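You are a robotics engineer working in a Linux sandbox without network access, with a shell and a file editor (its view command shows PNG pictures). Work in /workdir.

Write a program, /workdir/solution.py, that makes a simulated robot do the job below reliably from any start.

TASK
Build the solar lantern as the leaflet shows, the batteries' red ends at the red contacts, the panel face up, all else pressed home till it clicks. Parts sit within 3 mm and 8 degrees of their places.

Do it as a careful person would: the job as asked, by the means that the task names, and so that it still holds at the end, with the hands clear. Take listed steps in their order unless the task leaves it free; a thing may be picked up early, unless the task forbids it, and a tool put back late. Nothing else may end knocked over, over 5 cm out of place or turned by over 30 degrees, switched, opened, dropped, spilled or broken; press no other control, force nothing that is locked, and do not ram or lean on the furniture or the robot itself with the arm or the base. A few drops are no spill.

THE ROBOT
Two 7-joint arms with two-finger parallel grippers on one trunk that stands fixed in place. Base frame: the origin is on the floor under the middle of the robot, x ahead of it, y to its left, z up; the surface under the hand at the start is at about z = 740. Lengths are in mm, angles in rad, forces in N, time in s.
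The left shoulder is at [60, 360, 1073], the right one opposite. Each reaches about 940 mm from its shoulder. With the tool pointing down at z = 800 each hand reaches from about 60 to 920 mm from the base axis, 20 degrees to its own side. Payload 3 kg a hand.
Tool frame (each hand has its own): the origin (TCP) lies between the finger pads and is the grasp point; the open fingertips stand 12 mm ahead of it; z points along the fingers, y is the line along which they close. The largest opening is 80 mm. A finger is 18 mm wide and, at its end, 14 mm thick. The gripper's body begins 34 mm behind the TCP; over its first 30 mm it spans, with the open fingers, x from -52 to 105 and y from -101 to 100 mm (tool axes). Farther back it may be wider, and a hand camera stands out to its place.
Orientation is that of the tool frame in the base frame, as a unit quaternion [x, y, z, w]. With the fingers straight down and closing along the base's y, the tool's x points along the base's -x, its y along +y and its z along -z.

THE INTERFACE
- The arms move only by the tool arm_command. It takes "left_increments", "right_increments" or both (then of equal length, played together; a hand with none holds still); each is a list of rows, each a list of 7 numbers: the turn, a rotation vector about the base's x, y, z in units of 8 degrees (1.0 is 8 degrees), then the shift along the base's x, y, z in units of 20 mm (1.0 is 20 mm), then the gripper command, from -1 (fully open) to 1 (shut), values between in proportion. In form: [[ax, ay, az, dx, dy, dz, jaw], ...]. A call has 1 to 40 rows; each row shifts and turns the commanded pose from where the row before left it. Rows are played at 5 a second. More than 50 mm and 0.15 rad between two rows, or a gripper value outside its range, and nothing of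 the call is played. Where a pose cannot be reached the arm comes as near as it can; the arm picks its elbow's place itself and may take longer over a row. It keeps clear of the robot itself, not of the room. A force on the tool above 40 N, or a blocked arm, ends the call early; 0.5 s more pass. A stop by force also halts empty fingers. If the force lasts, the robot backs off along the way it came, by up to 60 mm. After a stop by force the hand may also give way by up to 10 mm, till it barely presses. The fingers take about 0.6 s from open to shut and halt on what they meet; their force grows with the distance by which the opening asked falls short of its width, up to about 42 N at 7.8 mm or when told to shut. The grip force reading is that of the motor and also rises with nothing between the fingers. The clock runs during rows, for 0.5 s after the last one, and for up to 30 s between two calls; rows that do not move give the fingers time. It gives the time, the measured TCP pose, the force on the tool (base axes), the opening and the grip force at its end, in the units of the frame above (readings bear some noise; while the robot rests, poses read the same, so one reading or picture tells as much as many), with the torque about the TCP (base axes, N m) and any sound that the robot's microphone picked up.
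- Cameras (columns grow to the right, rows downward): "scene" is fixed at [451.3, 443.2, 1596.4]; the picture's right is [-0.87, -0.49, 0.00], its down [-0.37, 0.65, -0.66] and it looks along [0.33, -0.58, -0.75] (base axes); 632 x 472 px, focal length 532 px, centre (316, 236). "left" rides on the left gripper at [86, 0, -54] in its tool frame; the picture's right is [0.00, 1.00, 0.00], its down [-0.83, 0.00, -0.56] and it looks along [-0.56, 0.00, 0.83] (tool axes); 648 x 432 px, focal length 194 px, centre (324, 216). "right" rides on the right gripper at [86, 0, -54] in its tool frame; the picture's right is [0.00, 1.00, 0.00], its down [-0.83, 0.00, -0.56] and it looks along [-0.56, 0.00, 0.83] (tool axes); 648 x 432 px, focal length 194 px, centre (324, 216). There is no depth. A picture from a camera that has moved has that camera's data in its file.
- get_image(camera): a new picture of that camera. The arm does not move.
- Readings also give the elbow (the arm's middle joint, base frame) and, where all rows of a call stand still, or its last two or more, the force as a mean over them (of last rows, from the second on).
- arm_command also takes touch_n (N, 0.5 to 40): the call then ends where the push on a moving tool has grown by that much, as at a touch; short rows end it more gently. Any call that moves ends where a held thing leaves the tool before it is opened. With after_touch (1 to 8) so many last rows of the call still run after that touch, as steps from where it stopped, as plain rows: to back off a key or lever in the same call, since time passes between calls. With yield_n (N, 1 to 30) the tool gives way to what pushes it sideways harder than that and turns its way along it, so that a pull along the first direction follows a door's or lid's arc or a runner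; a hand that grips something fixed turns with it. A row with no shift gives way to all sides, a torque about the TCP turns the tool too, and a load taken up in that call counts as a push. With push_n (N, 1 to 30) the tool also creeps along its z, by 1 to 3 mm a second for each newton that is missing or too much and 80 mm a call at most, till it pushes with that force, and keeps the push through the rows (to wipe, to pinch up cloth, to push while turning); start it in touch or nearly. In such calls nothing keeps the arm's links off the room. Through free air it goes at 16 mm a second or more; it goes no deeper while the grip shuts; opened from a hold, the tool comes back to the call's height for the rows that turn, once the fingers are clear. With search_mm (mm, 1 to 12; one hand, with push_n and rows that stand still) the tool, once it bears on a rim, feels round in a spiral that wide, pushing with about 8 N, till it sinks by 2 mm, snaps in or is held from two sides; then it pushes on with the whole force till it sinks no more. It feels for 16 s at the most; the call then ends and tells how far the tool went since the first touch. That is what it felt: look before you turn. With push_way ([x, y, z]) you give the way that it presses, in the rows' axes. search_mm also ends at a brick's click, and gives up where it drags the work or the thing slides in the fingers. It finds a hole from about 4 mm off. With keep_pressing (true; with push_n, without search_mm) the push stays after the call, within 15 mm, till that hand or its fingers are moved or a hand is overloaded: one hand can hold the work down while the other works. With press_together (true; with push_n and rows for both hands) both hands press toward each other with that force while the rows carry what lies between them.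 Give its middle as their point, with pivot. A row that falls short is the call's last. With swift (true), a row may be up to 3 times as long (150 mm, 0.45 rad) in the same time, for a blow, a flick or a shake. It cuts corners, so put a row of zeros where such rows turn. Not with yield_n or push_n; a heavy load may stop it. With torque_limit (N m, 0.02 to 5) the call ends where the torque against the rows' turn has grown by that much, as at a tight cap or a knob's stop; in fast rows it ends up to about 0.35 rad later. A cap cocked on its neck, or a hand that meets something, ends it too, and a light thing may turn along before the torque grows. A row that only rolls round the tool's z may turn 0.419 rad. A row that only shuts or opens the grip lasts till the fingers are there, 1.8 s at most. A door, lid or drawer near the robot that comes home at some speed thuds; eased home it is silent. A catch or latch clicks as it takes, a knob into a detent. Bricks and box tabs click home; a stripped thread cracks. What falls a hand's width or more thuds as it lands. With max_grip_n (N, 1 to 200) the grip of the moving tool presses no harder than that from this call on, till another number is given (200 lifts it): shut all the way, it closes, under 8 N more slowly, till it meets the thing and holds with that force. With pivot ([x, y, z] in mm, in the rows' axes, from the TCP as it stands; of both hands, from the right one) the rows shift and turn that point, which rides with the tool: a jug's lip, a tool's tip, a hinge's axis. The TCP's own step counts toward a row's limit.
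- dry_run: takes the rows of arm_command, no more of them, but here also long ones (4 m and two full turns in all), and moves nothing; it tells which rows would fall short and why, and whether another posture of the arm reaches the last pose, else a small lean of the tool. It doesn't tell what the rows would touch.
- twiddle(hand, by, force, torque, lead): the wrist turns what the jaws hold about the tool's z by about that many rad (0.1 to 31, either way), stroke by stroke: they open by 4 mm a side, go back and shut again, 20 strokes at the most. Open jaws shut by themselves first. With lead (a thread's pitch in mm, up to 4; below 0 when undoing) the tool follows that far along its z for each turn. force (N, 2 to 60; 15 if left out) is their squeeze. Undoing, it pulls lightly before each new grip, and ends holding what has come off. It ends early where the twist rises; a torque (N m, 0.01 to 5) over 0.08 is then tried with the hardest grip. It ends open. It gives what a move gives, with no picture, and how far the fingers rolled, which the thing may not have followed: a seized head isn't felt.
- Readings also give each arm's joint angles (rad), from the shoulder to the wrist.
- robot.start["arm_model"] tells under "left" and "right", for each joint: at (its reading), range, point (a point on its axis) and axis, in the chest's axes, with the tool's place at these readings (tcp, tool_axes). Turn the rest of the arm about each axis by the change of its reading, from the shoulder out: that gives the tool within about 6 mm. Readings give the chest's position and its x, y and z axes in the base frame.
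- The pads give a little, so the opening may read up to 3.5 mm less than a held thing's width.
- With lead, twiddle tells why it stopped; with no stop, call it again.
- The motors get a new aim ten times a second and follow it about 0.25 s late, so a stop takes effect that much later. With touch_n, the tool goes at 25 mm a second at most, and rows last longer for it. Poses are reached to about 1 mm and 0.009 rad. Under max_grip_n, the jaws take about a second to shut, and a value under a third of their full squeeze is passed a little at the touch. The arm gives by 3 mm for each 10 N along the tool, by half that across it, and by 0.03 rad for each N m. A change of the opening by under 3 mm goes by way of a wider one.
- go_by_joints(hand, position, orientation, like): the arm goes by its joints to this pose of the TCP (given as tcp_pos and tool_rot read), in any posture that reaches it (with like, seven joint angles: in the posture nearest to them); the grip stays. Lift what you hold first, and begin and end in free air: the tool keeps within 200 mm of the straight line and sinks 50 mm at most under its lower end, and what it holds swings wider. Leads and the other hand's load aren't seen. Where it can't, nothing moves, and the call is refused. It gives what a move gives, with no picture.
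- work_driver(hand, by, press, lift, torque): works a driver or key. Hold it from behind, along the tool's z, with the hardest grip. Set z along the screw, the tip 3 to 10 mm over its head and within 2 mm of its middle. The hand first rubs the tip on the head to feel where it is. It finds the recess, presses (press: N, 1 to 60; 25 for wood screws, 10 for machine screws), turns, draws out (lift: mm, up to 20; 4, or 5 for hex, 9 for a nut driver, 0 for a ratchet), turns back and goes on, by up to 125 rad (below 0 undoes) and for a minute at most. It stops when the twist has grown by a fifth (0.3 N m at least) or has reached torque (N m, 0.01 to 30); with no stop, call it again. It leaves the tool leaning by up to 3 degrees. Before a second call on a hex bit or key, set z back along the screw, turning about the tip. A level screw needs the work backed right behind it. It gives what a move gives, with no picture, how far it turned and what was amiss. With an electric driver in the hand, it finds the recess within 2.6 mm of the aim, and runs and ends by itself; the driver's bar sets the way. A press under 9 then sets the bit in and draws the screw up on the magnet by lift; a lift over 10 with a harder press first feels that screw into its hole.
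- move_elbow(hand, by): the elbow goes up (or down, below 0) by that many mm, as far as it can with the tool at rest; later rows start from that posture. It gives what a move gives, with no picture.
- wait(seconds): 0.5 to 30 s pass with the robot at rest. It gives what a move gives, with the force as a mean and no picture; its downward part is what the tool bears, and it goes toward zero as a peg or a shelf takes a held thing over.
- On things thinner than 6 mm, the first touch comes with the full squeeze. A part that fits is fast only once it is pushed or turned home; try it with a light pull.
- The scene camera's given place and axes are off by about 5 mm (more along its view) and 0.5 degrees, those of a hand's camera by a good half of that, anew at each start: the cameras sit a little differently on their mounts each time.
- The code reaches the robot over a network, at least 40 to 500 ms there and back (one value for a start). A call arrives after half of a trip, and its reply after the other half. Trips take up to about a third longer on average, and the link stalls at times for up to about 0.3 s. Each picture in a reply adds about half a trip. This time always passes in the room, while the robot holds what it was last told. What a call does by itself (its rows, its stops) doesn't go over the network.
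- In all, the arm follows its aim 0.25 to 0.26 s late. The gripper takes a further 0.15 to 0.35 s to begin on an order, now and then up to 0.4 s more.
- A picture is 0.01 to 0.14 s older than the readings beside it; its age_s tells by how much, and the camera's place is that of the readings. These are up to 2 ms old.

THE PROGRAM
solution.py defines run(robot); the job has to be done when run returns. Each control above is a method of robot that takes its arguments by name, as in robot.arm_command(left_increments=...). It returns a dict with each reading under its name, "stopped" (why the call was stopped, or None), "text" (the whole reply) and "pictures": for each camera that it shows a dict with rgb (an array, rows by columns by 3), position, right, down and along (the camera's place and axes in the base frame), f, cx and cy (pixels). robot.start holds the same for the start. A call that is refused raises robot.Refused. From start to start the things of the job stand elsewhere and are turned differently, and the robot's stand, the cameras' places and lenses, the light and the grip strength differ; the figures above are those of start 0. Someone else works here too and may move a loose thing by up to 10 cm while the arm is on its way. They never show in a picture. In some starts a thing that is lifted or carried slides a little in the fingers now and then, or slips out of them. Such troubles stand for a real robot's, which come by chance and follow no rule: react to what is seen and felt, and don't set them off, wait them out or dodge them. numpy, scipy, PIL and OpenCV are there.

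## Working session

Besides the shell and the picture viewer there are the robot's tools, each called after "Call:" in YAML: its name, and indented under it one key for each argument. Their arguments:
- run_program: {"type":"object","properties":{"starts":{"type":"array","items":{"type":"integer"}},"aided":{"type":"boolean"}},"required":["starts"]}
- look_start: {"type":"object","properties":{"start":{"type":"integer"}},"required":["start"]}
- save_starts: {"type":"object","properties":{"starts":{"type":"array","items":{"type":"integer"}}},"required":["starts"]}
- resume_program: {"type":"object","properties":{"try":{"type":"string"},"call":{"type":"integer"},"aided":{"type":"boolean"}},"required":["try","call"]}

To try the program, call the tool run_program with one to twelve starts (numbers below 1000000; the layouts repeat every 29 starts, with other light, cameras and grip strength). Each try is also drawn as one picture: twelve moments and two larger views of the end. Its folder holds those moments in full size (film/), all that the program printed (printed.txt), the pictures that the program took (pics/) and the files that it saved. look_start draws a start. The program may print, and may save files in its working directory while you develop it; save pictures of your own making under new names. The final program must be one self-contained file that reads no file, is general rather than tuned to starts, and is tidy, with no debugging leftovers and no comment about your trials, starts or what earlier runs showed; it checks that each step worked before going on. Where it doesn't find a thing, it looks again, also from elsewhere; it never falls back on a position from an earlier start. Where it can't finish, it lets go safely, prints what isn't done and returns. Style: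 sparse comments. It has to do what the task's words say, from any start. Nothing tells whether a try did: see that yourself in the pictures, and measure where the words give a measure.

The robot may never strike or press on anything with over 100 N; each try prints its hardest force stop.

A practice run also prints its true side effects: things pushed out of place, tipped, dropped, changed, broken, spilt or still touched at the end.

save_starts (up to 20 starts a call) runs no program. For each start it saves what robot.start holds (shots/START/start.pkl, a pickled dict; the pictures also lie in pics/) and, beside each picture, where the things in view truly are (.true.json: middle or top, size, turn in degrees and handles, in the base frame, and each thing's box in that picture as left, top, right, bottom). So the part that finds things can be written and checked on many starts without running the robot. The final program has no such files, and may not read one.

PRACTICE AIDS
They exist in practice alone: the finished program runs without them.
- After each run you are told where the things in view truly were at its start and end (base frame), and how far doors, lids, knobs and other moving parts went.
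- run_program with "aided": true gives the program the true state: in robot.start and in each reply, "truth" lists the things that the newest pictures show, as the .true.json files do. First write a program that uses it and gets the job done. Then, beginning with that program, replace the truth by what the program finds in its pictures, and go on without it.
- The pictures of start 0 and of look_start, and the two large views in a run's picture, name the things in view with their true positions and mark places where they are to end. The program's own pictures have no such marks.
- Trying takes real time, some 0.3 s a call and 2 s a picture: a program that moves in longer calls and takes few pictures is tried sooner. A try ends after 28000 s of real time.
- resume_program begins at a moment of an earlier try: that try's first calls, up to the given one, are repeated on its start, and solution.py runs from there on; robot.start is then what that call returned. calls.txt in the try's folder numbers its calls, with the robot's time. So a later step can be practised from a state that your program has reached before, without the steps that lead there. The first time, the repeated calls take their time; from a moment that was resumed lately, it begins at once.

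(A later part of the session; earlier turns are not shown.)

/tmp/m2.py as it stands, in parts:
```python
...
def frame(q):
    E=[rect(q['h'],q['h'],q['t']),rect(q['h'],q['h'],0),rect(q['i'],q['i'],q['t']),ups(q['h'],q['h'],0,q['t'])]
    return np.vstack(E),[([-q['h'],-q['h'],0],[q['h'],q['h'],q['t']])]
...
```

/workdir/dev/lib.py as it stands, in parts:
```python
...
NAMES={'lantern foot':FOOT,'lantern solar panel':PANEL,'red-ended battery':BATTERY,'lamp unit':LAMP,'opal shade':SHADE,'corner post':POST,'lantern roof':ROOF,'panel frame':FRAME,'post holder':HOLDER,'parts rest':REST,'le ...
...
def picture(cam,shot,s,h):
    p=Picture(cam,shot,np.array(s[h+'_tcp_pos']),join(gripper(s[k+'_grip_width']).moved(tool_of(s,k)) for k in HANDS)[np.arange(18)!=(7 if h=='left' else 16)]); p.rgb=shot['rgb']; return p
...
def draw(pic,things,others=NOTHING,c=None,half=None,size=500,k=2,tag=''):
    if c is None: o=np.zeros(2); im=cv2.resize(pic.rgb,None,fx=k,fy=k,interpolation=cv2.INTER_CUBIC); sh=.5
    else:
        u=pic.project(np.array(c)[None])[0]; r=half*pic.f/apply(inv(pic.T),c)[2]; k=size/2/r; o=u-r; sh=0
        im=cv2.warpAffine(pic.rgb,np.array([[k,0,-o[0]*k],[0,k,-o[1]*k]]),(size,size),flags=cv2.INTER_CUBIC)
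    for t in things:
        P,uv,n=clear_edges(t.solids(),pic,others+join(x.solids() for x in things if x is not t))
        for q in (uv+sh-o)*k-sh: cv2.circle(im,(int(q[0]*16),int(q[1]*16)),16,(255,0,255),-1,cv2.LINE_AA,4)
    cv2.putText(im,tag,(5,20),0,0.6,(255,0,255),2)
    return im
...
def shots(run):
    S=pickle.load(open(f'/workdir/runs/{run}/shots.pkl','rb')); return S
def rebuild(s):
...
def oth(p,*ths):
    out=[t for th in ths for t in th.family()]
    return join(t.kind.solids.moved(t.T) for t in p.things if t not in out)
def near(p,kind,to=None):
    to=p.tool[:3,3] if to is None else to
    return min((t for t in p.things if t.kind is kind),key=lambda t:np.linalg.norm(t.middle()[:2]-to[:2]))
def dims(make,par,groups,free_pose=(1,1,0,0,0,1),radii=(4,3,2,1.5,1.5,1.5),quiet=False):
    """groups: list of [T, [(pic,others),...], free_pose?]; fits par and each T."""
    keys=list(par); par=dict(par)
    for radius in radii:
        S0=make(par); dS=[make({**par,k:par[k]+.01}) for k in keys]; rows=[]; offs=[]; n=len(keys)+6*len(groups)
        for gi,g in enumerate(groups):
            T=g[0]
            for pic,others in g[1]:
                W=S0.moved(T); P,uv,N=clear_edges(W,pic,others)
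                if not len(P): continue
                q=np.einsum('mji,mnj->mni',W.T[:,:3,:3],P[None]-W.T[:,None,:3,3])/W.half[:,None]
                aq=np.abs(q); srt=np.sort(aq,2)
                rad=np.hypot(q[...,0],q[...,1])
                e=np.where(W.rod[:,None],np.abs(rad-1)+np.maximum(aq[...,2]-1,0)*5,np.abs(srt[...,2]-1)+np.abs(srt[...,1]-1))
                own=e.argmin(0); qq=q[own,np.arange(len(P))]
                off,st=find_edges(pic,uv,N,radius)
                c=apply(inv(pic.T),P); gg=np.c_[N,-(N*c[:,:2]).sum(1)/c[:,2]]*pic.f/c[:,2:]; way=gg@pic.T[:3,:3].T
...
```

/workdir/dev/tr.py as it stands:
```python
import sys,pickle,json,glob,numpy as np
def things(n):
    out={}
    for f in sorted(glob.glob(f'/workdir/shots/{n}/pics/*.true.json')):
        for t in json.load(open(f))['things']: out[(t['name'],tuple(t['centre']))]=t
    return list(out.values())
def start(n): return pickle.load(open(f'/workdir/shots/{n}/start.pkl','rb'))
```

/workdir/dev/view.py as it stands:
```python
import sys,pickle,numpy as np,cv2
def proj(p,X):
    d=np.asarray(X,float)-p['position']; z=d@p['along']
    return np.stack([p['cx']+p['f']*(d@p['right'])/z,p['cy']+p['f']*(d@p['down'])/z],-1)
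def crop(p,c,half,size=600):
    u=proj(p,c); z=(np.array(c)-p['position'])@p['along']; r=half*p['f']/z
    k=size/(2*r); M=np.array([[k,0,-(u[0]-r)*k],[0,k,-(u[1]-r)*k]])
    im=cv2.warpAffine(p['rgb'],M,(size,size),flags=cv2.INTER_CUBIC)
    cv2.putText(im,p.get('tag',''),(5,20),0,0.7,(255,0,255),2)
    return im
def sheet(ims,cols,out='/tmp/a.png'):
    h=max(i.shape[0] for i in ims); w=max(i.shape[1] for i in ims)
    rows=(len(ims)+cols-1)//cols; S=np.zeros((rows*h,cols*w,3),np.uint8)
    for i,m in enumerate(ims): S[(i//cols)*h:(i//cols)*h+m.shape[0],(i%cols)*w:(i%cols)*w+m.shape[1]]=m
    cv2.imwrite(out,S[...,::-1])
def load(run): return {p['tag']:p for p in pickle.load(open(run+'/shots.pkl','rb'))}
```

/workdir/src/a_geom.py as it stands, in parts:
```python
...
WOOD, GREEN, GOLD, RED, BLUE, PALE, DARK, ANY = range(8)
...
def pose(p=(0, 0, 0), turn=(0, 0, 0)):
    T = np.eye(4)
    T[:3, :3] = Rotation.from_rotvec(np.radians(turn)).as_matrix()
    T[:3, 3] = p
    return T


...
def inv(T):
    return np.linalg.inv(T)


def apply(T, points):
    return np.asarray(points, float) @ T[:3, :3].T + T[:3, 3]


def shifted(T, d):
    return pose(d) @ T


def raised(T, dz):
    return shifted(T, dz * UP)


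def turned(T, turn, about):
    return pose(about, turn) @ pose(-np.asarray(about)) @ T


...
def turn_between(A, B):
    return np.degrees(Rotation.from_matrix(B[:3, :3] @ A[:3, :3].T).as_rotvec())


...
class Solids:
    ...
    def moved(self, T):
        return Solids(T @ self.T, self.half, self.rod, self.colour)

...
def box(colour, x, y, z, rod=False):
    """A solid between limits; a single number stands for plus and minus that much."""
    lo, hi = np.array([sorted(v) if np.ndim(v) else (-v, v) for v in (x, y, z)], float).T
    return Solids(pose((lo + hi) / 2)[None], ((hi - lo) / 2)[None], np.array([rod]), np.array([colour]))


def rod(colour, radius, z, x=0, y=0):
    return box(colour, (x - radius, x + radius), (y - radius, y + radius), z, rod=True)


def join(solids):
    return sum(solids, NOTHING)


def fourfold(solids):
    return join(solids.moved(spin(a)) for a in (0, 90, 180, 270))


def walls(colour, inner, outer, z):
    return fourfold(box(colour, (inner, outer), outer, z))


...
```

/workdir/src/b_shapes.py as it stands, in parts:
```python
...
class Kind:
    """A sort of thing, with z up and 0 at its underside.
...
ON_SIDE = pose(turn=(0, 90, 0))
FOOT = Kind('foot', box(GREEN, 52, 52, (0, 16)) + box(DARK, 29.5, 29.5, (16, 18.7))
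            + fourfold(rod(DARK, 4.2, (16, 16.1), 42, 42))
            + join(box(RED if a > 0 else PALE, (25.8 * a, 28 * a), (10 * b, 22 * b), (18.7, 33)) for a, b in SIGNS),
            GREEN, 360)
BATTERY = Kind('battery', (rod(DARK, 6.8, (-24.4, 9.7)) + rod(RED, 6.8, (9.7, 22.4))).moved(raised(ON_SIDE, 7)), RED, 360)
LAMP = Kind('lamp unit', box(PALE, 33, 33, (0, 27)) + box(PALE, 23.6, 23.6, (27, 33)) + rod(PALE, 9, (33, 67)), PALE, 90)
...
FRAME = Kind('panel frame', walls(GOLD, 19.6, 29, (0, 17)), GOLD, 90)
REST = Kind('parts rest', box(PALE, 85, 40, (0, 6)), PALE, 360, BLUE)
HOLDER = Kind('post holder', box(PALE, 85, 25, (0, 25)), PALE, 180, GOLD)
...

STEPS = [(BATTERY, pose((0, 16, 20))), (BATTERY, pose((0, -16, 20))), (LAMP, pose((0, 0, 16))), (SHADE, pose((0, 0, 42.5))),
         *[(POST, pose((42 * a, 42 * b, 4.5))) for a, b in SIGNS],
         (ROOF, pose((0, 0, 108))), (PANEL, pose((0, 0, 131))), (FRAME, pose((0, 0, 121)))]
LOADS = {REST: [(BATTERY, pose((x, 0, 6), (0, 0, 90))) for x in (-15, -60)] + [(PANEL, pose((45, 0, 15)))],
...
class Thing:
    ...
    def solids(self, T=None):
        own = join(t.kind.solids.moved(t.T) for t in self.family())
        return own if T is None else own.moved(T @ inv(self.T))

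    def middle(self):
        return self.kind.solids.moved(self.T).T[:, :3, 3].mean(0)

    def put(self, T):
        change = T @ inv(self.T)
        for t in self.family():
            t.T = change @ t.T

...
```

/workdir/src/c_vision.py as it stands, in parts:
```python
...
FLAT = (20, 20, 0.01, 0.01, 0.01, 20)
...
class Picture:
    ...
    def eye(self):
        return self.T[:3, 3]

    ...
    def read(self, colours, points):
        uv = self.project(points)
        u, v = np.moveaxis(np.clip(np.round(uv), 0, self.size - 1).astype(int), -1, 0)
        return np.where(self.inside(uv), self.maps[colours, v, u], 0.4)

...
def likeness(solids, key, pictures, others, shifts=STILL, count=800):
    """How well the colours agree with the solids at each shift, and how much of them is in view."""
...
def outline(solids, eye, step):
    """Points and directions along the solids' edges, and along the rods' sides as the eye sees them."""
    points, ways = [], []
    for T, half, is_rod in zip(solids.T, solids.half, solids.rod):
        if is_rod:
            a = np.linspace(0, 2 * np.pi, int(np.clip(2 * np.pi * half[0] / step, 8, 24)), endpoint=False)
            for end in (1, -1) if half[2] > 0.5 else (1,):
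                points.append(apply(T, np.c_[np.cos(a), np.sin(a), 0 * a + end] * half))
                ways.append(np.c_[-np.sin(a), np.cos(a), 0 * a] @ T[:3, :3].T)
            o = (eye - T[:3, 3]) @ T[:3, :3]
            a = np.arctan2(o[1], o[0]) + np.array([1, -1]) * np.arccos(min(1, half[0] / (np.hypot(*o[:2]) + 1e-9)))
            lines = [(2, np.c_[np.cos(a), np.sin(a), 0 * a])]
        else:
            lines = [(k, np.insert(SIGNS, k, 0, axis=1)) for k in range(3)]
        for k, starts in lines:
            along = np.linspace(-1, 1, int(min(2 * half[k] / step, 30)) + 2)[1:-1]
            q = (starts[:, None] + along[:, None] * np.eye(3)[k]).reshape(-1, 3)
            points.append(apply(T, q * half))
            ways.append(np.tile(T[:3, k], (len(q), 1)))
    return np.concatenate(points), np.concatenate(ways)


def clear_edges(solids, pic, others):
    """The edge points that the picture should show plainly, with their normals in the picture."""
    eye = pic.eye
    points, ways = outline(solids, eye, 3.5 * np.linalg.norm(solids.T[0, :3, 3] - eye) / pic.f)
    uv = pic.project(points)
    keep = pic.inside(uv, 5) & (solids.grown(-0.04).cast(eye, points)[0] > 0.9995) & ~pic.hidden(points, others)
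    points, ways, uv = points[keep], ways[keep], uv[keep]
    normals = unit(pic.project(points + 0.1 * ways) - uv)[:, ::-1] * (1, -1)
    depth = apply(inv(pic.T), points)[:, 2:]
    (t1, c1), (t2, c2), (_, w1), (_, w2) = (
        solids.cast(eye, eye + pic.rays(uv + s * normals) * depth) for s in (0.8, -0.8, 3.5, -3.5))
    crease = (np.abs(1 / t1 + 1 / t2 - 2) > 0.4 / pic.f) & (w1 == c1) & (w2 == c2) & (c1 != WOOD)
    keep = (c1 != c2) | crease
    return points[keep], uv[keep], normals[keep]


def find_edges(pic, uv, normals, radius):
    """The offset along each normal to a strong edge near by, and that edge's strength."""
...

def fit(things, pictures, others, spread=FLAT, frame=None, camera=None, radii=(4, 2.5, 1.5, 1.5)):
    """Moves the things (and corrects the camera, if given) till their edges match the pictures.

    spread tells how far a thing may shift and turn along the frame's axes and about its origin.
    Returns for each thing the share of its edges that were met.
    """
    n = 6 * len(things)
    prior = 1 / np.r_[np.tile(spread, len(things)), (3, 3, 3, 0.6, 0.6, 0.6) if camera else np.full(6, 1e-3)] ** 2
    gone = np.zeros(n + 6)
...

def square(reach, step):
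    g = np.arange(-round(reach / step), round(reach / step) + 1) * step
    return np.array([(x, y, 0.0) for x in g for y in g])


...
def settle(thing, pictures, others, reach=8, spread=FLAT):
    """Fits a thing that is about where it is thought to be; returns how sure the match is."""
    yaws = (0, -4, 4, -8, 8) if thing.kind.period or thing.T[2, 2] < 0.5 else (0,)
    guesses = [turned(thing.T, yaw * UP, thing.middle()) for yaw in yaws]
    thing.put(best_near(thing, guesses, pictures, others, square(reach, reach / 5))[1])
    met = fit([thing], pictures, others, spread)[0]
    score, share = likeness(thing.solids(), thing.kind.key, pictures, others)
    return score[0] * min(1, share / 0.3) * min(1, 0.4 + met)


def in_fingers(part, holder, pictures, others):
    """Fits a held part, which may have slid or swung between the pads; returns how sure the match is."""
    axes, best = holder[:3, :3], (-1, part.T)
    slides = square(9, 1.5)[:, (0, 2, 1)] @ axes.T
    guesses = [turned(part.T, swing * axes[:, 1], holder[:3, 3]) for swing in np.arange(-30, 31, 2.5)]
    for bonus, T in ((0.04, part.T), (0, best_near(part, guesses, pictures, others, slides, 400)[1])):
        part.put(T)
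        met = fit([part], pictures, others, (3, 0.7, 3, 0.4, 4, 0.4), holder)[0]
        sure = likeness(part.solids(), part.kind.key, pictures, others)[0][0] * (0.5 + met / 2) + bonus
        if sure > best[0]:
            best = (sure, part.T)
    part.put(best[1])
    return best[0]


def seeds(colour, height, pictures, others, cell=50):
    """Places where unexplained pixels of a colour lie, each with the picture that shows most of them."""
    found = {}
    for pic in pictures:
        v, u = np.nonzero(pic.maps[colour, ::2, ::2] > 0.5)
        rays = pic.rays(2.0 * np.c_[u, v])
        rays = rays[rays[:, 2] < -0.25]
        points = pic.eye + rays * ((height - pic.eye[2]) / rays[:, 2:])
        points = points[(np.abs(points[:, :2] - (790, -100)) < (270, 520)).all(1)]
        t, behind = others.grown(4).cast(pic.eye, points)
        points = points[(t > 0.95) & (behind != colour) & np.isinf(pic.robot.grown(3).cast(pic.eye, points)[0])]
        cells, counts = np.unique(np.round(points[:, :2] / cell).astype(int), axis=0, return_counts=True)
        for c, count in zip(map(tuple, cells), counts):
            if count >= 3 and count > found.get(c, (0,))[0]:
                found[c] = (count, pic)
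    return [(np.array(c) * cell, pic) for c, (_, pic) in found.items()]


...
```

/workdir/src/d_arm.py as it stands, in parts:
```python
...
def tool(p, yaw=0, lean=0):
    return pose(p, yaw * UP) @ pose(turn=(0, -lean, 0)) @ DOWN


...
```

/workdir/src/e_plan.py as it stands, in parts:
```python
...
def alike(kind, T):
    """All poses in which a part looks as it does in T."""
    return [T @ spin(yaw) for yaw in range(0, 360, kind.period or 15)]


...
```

View /tmp/a.png

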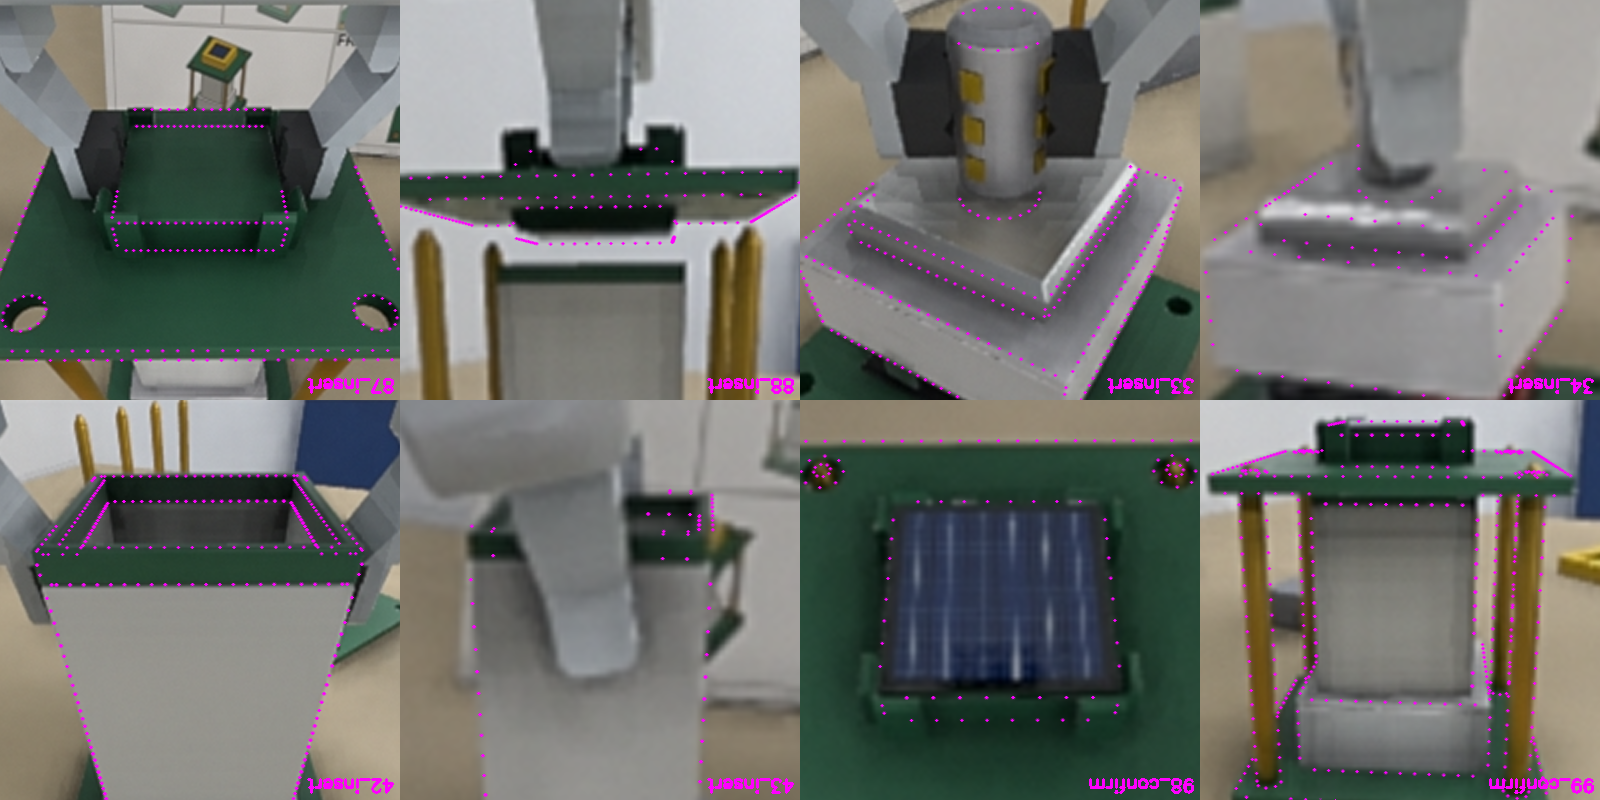

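```bash
cd /workdir; python3 - <<'E'
p='src/b_shapes.py'; s=open(p).read()
a=s.index("BATTERY = Kind"); b=s.index("REST = Kind")
s=s[:a]+'''BATTERY = Kind('battery', (rod(DARK, 7, (-24.4, 9.6)) + rod(RED, 7, (9.6, 22.8))).moved(raised(ON_SIDE, 7)), RED, 360)
LAMP = Kind('lamp unit', box(PALE, 33, 33, (0, 26.5)) + box(PALE, 23.8, 23.8, (26.5, 33)) + rod(PALE, 9, (33, 67)), PALE, 90)
SHADE = Kind('shade', walls(PALE, 24.6, 27, (0, 66)) + walls(GREEN, 24.6, 27, (66, 72)), PALE, 90, GREEN)
POST = Kind('post', rod(GOLD, 3.9, (2.5, 114)) + rod(GOLD, 2, (0, 118)), GOLD, 0)
ROOF = Kind('roof', box(GREEN, 52, 52, (7.5, 13)) + box(GREEN, 22.2, 22.2, (0.5, 22.5)) + fourfold(
    rod(ANY, 5, (13, 13.1), 42, 42) + box(GREEN, (14.8, 24.8), (22.8, 24.8), (13, 27))
    + box(GREEN, (22.8, 24.8), (14.8, 24.8), (13, 27))), GREEN, 90)
PANEL = Kind('solar panel', box(DARK, 22, 22, (0, 2.9)) + box(ANY, 22, 22, (2.9, 3)) + box(BLUE, 20.5, 20.5, (3, 3.05)),
             BLUE, 180)
FRAME = Kind('panel frame', walls(GOLD, 26, 29, (0, 14.5)) + walls(GOLD, 19.5, 29, (14.5, 17)), GOLD, 90)
'''+s[b:]
s=s.replace("pose((0, 16, 20))","pose((0, 15, 20))").replace("pose((0, -16, 20))","pose((0, -15, 20))").replace("pose((0, 0, 108))","pose((0, 0, 107.5))").replace("pose((0, 0, 131))","pose((0, 0, 130.3))").replace("pose((0, 0, 121))","pose((0, 0, 120.5))").replace("42 * b, 4.5","42 * b, 4").replace("(0, 0, 42.5)","(0, 0, 42)")
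open(p,'w').write(s)

p='src/c_vision.py'; s=open(p).read()
s=s.replace('''    """The edge points that the picture should show plainly, with their normals in the picture."""''','''    """The edge points that the picture should show plainly, their normals in it, and on which side the open air is."""''')
s=s.replace("    return points[keep], uv[keep], normals[keep]\n","    return points[keep], uv[keep], normals[keep], (1.0 * np.isinf(t1) - np.isinf(t2))[keep]\n")
a=s.index("def fit("); b=s.index("def square(")
s=s[:a]+'''def fit(things, pictures, others, spread=FLAT, frame=None, camera=None, radii=(4, 2.5, 1.5, 1.5), leeway=1e-3):
    """Moves the things (and corrects the camera, if given) till their edges match the pictures.

    spread tells how far a thing may shift and turn along the frame's axes and about its origin.
    With leeway it may seem a little fatter or nearer in each picture, so that depth comes from crossing views.
    """
    n = 6 * len(things)
    prior = 1 / np.r_[np.tile(spread, len(things)), (3, 3, 3, 0.6, 0.6, 0.6) if camera else np.full(6, 1e-3),
                      leeway * np.tile((0.5, 0.03), len(pictures))] ** 2
    gone = np.zeros(len(prior))
    if camera:
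        gone[n:n + 6] = np.r_[camera.fix[:3, 3], turn_between(np.eye(4), camera.fix)]
    axes = np.eye(3) if frame is None else frame[:3, :3]
    for radius in radii:
        pivots = [t.middle() if frame is None else frame[:3, 3] for t in things]
        rows, offsets = [np.zeros((0, len(prior)))], [np.zeros(0)]
        for (k, thing), (j, pic) in itertools.product(enumerate(things), enumerate(pictures)):
            screens = join(t.solids() for t in things if t is not thing) + others
            points, uv, normals, air = clear_edges(thing.solids(), pic, screens)
            if not len(points):
                continue
            offset, strength = find_edges(pic, uv, normals, radius)
            q = apply(inv(pic.T), points)
            g = np.c_[normals, -(normals * q[:, :2]).sum(1) / q[:, 2]] * pic.f / q[:, 2:]
            way = g @ pic.T[:3, :3].T
            J = np.zeros((len(q), len(prior)))
            J[:, 6 * k:6 * k + 6] = np.c_[way @ axes, np.radians(np.cross(points - pivots[k], way) @ axes)]
            J[:, n:n + 6] = -np.c_[g, np.radians(np.cross(q, g))]
            J[:, n + 6 + 2 * j:n + 8 + 2 * j] = np.c_[air, way @ (thing.middle() - pic.eye)]
            rows.append(J[strength > 6])
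            offsets.append(offset[strength > 6])
        J, offset, step = np.vstack(rows), np.concatenate(offsets), np.zeros(len(prior))
        for scale in (radius, radius / 2, radius / 3, radius / 4, radius / 4):
            weighted = J.T / (1 + ((offset - J @ step) / scale) ** 2)
            step = np.linalg.solve(weighted @ J + np.diag(prior), weighted @ offset - prior * gone)
        gone[:n + 6] += step[:n + 6]
        for thing, pivot, x in zip(things, pivots, step[:n].reshape(-1, 6)):
            thing.put(shifted(turned(thing.T, axes @ x[3:], pivot), axes @ x[:3]))
        if camera:
            camera.fix = camera.fix @ pose(step[n:n + 3], step[n + 3:n + 6])


def edges_met(solids, pictures, others):
    """The share of the edges that the pictures show where they should be."""
    met = []
    for pic in pictures:
        _, uv, normals, _ = clear_edges(solids, pic, others)
        if len(uv):
            offset, strength = find_edges(pic, uv, normals, 1.5)
            met += list((np.abs(offset) < 0.8) & (strength > 6))
    return sum(met) / max(len(met), 12)


'''+s[b:]
s=s.replace('''    met = fit([thing], pictures, others, spread)[0]
    score, share = likeness(thing.solids(), thing.kind.key, pictures, others)
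    return score[0] * min(1, share / 0.3) * min(1, 0.4 + met)''','''    fit([thing], pictures, others, spread)
    score, share = likeness(thing.solids(), thing.kind.key, pictures, others)
    return score[0] * min(1, share / 0.3) * min(1, 0.4 + edges_met(thing.solids(), pictures, others))''')
a=s.index("def in_fingers("); b=s.index("def seeds(")
s=s[:a]+'''def in_fingers(part, holder, pictures, others):
    """Fits a held part, which may have slid or swung between the pads; returns how sure the match is."""
    axes, before, key = holder[:3, :3], part.T, part.kind.key
    slides, rough = square(20, 2)[:, (0, 2, 1)] @ axes.T, []
    for swing in np.arange(-30, 31, 2 if part.kind is POST else 5):
        T = turned(before, swing * axes[:, 1], holder[:3, 3])
        score = sum(likeness(part.solids(T), key, [pic], others, slides, 400)[0] for pic in pictures)
        rough.append((score.max(), shifted(T, slides[score.argmax()])))
    best = (-1, before)
    for T in [before] + [T for _, T in sorted(rough, key=lambda r: -r[0])[:4]]:
        part.put(T)
        for _ in range(1 if T is before else 2):
            fit([part], pictures, others, (1.5, 0.7, 1.5, 0.4, 2, 0.4), holder, leeway=1)
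        sure = np.mean([likeness(part.solids(), key, [pic], others)[0][0] + edges_met(part.solids(), [pic], others)
                        for pic in pictures]) / 2 + 0.04 * (T is before)
        if sure > best[0]:
            best = (sure, part.T)
    part.put(best[1])
    return best[0]


'''+s[b:]
open(p,'w').write(s)
import re
s=open('dev/lib.py').read().replace("P,uv,n=clear_edges","P,uv,n,_=clear_edges").replace("P,uv,N=clear_edges","P,uv,N,_=clear_edges"); open('dev/lib.py','w').write(s)
E
cat > /tmp/t6.py <<'E'
exec(open('/workdir/dev/lib.py').read())
MID={FOOT:16.5,PANEL:1.5,BATTERY:7,LAMP:34,SHADE:36,POST:59,ROOF:13.5,FRAME:8.5}
rng=np.random.default_rng(1)
res={}
for r in sys.argv[1:]:
    S=shots(r)
    for i in range(len(S)-1):
        if not (S[i]['cam']!=S[i+1]['cam'] and any(h for *_,h in S[i]['things']) and S[i]['tag'].split('_')[1]==S[i+1]['tag'].split('_')[1]=='insert'): continue
        a,b=rebuild(S[i]),rebuild(S[i+1]); h=a.held
        if np.linalg.norm(h.middle()-a.tool[:3,3])>75: continue
        foot=near(a,FOOT); settle(foot,[a,b],oth(a,foot))
        for pic in (a,b):
            T=foot.T; fit([foot],[pic],oth(a,foot),(1,1,.5,.01,.01,.3),radii=(2,1.5)); pic.given=T@inv(foot.T)@pic.given; foot.put(T)
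        c=apply(h.T,(0,0,MID[h.kind])); t=min((t for t in a.truth if NAMES[t['name']] is h.kind),key=lambda t:np.linalg.norm(c-t['centre']))
        T0=shifted(h.T,t['centre']-c); out=[]
        for k in range(3):
            d=np.array([rng.uniform(-1,1),0,rng.uniform(-1,1)])*(1,12,12)[k]; sw=rng.uniform(-1,1)*(1,5,20)[k]
            R=a.tool[:3,:3]; h.put(turned(shifted(T0,R@d),sw*R[:,1],a.tool[:3,3])); t0=time.time()
            sure=in_fingers(h,a.tool,[a,b],oth(a,h))
            e=(apply(h.T,(0,0,MID[h.kind]))-t['centre'])@R; tl=np.degrees(np.arccos(min(1,h.T[2,2])))
            res.setdefault(h.kind.name,[]).append((*e,tl,sure,k,time.time()-t0))
            if np.abs(e).max()>2: print(r,a.tag,h.kind.name,k,d,round(sw),'->',e,round(tl,1),t['tilt'],round(sure,2))
for n,v in res.items():
    v=np.array(v); ok=np.abs(v[:,:3]).max(1)<=2
    print(n,len(v),'ok',ok.sum(),'mean',v[ok,:4].mean(0),'sd',v[ok,:4].std(0),'sure',v[ok,4].min().round(2),v[ok,4].mean().round(2),'t',v[:,6].mean().round(2))
E
export OMP_NUM_THREADS=1; python3 /tmp/t6.py 012_start18 012_start1 > /tmp/o1 & python3 /tmp/t6.py 012_start2 > /tmp/o3; wait; cat /tmp/o1 /tmp/o3
```

```text
012_start18 22_insert battery 2 [11.08  0.    5.39] 2 -> [-1.18  1.15 24.87] 2.6 1 0.59
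012_start18 24_insert battery 2 [6.64 0.   2.71] 17 -> [ 0.02  0.08 17.84] 35.5 1 0.65
012_start18 40_insert shade 1 [8.67 0.   9.04] 0 -> [ 4.19 -0.45 20.65] 1.2 0 0.47
012_start18 51_insert post 1 [  7.95   0.   -10.49] 3 -> [0.69 0.3  5.68] 0.4 1 0.88
012_start18 58_insert post 1 [-11.86   0.    -5.7 ] -1 -> [-0.46  0.16 -3.07] 0.5 0 0.9
012_start18 78_insert post 2 [-0.28  0.   -6.89] -15 -> [ 1.43 -0.22  4.99] 0.1 0 0.9
012_start18 96_insert solar panel 2 [-0.15  0.   11.32] -9 -> [-34.43   0.11  27.39] 30.0 1 0.55
012_start1 54_insert shade 2 [11.12  0.    6.08] -6 -> [ 6.24  0.12 13.41] 22.7 0 0.5
battery 24 ok 22 mean [-0.05  0.01 -0.07  0.5 ] sd [0.53 0.3  0.3  0.24] sure 0.85 0.89 t 0.31
lamp unit 12 ok 12 mean [ 0.02  0.12 -0.21  0.67] sd [0.22 0.56 0.34 0.29] sure 0.76 0.85 t 0.44
shade 12 ok 10 mean [-0.25  0.   -0.2   0.52] sd [0.27 0.32 0.68 0.46] sure 0.65 0.78 t 0.53
post 24 ok 21 mean [ 0.12 -0.28  0.31  0.3 ] sd [0.36 0.28 0.59 0.14] sure 0.78 0.92 t 0.41
roof 6 ok 6 mean [ 0.36  0.06 -0.17  0.31] sd [0.04 0.06 0.06 0.15] sure 0.76 0.78 t 0.63
solar panel 6 ok 5 mean [-0.82  0.11 -1.25  0.48] sd [0.22 0.02 0.24 0.08] sure 0.69 0.71 t 0.4
panel frame 6 ok 6 mean [-0.12 -0.39 -1.24  0.2 ] sd [0.13 0.28 0.05 0.07] sure 0.87 0.9 t 0.55
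012_start2 26_insert battery 1 [-10.5    0.     3.39] 4 -> [-6.65  0.17 17.39] 25.6 4 0.57
012_start2 44_insert shade 2 [7.84 0.   9.25] 6 -> [13.14 -0.49  8.52] 25.3 0 0.52
012_start2 53_insert post 1 [-11.86   0.    -5.7 ] -1 -> [-0.1  -0.04 -6.17] 0.6 0 0.9
012_start2 55_insert post 1 [8.82 0.   3.17] 3 -> [0.79 0.02 2.97] 0.2 0 0.8
012_start2 66_insert post 1 [-4.46  0.   -4.49] 1 -> [-0.61 -0.06 -3.12] 0.7 0 0.94
012_start2 84_insert post 1 [-4.58  0.   -2.51] 4 -> [-0.17  0.24  4.49] 0.3 0 0.91
012_start2 84_insert post 2 [-7.17  0.   11.72] 10 -> [-0.16  0.24  4.74] 0.4 0 0.92
012_start2 100_insert solar panel 0 [0.21 0.   0.61] 0 -> [-2.48 -0.22 -0.58] 1.5 1 0.65
012_start2 100_insert solar panel 2 [-1.28  0.   -3.08] -1 -> [-0.23 -0.23 -2.22] 3.3 1 0.64
012_start2 104_insert solar panel 1 [-10.19   0.    11.11] 0 -> [-17.76   1.17   9.52] 6.9 2 0.52
012_start2 104_insert solar panel 2 [6.57 0.   0.7 ] 4 -> [-2.24 -0.74 -1.06] 0.4 2 0.62
012_start2 106_insert solar panel 2 [-8.3   0.    0.25] -14 -> [-2.25 -0.58 -1.22] 0.5 2 0.63
012_start2 108_insert solar panel 1 [-10.9   0.   -7.8] -3 -> [-2.47 -0.22 -0.37] 1.1 2 0.58
012_start2 110_insert solar panel 1 [ 8.28  0.   10.53] -5 -> [-15.68  -0.01  10.1 ] 14.7 2 0.48
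012_start2 110_insert solar panel 2 [-9.17  0.   -3.35] -16 -> [-2.75 -0.26 -1.14] 0.9 2 0.61
012_start2 112_insert solar panel 1 [-5.08  0.   -9.65] 2 -> [-18.21   1.61  10.5 ] 7.2 2 0.53
battery 18 ok 17 mean [ 0.14 -0.46 -0.44  4.27] sd [0.43 0.28 0.19 5.01] sure 0.84 0.9 t 0.3
lamp unit 6 ok 6 mean [ 0.06 -0.05  0.25  0.47] sd [0.28 0.04 0.13 0.03] sure 0.85 0.89 t 0.43
shade 6 ok 5 mean [-0.06 -0.22 -0.69  0.51] sd [0.27 0.15 0.02 0.04] sure 0.81 0.84 t 0.54
post 27 ok 22 mean [ 0.22  0.07 -0.11  0.39] sd [0.46 0.11 0.62 0.17] sure 0.83 0.91 t 0.39
roof 6 ok 6 mean [-0.23 -0.07 -0.72  0.28] sd [0.06 0.18 0.05 0.13] sure 0.78 0.81 t 0.63
solar panel 21 ok 12 mean [-0.58 -0.23 -1.06  1.81] sd [0.29 0.19 0.26 0.78] sure 0.56 0.62 t 0.4
```

```bash
cd /workdir; python3 - <<'E'
p='src/c_vision.py'; s=open(p).read()
s=s.replace("along = np.linspace(-1, 1, int(min(2 * half[k] / step, 30)) + 2)[1:-1]","along = np.linspace(-1, 1, int(min(2 * half[k] / step + 0.65, 30)) + 2)[1:-1]")
a=s.index("def in_fingers("); b=s.index("def seeds(")
s=s[:a]+'''def sureness(thing, pictures, others):
    """How well a thing's colours and edges agree with the pictures; each that shows enough of it counts alike."""
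    solids = thing.solids()
    scores, shares = zip(*(likeness(solids, thing.kind.key, [pic], others) for pic in pictures))
    scores = [(score[0] + edges_met(solids, [pic], others)) / 2 for score, pic in zip(scores, pictures)]
    return np.average(scores, weights=np.minimum(shares, 0.3) + 1e-6)


def in_fingers(part, holder, pictures, others):
    """Fits a held part, which may have slid or swung between the pads; returns how sure the match is."""
    axes, before, rough = holder[:3, :3], part.T, []
    coarse, fine = (square(*size)[:, (0, 2, 1)] @ axes.T for size in ((14, 14), (7, 1.75)))
    for swing, slide in itertools.product(np.arange(-30, 31, 3 if part.kind is POST else 7.5), coarse):
        T = shifted(turned(before, swing * axes[:, 1], holder[:3, 3]), slide)
        solids = part.solids(T)
        score = sum(likeness(solids, part.kind.key, [pic], others, fine, 250)[0] for pic in pictures)
        rough.append((score.max(), shifted(T, fine[score.argmax()])))
    best = (-1, before)
    for T in [before] + [T for _, T in sorted(rough, key=lambda r: -r[0])[:5]]:
        part.put(T)
        for _ in range(1 if T is before else 2):
            fit([part], pictures, others, (1.5, 0.7, 1.5, 0.4, 2, 0.4), holder, leeway=1)
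        sure = sureness(part, pictures, others) + 0.03 * (T is before)
        if sure > best[0]:
            best = (sure, part.T)
    part.put(best[1])
    return best[0]


'''+s[b:]
open(p,'w').write(s)
E
export OMP_NUM_THREADS=1; python3 /tmp/t6.py 012_start18 012_start1 > /tmp/o1 & python3 /tmp/t6.py 012_start2 > /tmp/o3; wait; cat /tmp/o1 /tmp/o3
```

```text
012_start18 40_insert shade 1 [8.67 0.   9.04] 0 -> [-0.65 -0.03 10.5 ] 16.0 0 0.53
012_start18 40_insert shade 2 [ -5.42   0.   -11.83] 6 -> [ -2.68  -0.53 -14.84] 0.1 0 0.47
012_start18 60_insert post 1 [8.82 0.   3.17] 3 -> [-0.2  -0.45 -7.94] 0.2 0 0.85
012_start18 78_insert post 0 [0.52 0.   0.19] 1 -> [ 0.88 -0.17  2.  ] 0.2 0 0.89
battery 24 ok 24 mean [-0.15  0.03 -0.04  0.64] sd [0.64 0.29 0.32 0.67] sure 0.79 0.88 t 0.44
lamp unit 12 ok 12 mean [-0.01  0.1  -0.3   0.82] sd [0.32 0.59 0.44 0.86] sure 0.74 0.84 t 0.61
shade 12 ok 10 mean [-0.24  0.06 -0.25  0.39] sd [0.26 0.32 0.4  0.12] sure 0.74 0.8 t 0.75
post 24 ok 22 mean [ 0.07 -0.23  0.04  0.4 ] sd [0.37 0.3  0.66 0.21] sure 0.77 0.91 t 0.72
roof 6 ok 6 mean [ 0.32  0.06 -0.14  0.28] sd [0.01 0.06 0.01 0.1 ] sure 0.76 0.78 t 0.87
solar panel 6 ok 6 mean [-0.75  0.1  -1.24  0.54] sd [0.17 0.05 0.17 0.1 ] sure 0.66 0.68 t 0.54
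panel frame 6 ok 6 mean [-0.13 -0.37 -1.26  0.22] sd [0.11 0.27 0.07 0.07] sure 0.87 0.89 t 0.73
012_start2 28_insert battery 2 [ 6.89  0.   -7.4 ] 12 -> [ 0.22 -0.43 -2.01] 10.6 4 0.74
012_start2 46_insert shade 1 [  7.95   0.   -10.49] 3 -> [ 1.15 -0.6  -7.94] 7.0 0 0.58
012_start2 66_insert post 1 [-4.46  0.   -4.49] 1 -> [-0.63 -0.04 -3.  ] 0.6 0 0.92
012_start2 66_insert post 2 [11.32  0.    6.59] 12 -> [-0.53 -0.05  6.12] 0.6 0 0.87
012_start2 82_insert post 2 [ 8.19  0.   -2.64] 19 -> [ -0.68   0.17 -13.8 ] 0.5 0 0.91
012_start2 100_insert solar panel 2 [-1.28  0.   -3.08] -1 -> [-0.05  0.35 -2.21] 2.4 1 0.6
012_start2 104_insert solar panel 1 [-10.19   0.    11.11] 0 -> [-34.93  -0.82  18.76] 6.7 2 0.58
012_start2 106_insert solar panel 2 [-8.3   0.    0.25] -14 -> [-34.56  -0.62  19.1 ] 8.7 2 0.59
012_start2 110_insert solar panel 1 [ 8.28  0.   10.53] -5 -> [-17.24   0.06   9.63] 10.3 2 0.49
012_start2 112_insert solar panel 1 [-5.08  0.   -9.65] 2 -> [-14.74   2.6    8.21] 5.0 2 0.53
battery 18 ok 17 mean [ 0.18 -0.5  -0.55  4.56] sd [0.45 0.23 0.23 5.01] sure 0.74 0.89 t 0.43
lamp unit 6 ok 6 mean [ 0.09 -0.06  0.21  0.49] sd [0.29 0.03 0.16 0.03] sure 0.85 0.88 t 0.61
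shade 6 ok 5 mean [ 0.02 -0.3  -0.68  0.5 ] sd [0.27 0.17 0.02 0.03] sure 0.82 0.84 t 0.72
post 27 ok 24 mean [ 0.14  0.09 -0.07  0.35] sd [0.46 0.1  0.49 0.12] sure 0.82 0.91 t 0.73
roof 6 ok 6 mean [-0.22 -0.09 -0.73  0.3 ] sd [0.05 0.18 0.05 0.13] sure 0.78 0.8 t 0.85
solar panel 21 ok 16 mean [-0.71 -0.25 -1.13  1.68] sd [0.53 0.21 0.24 0.8 ] sure 0.58 0.61 t 0.54
```

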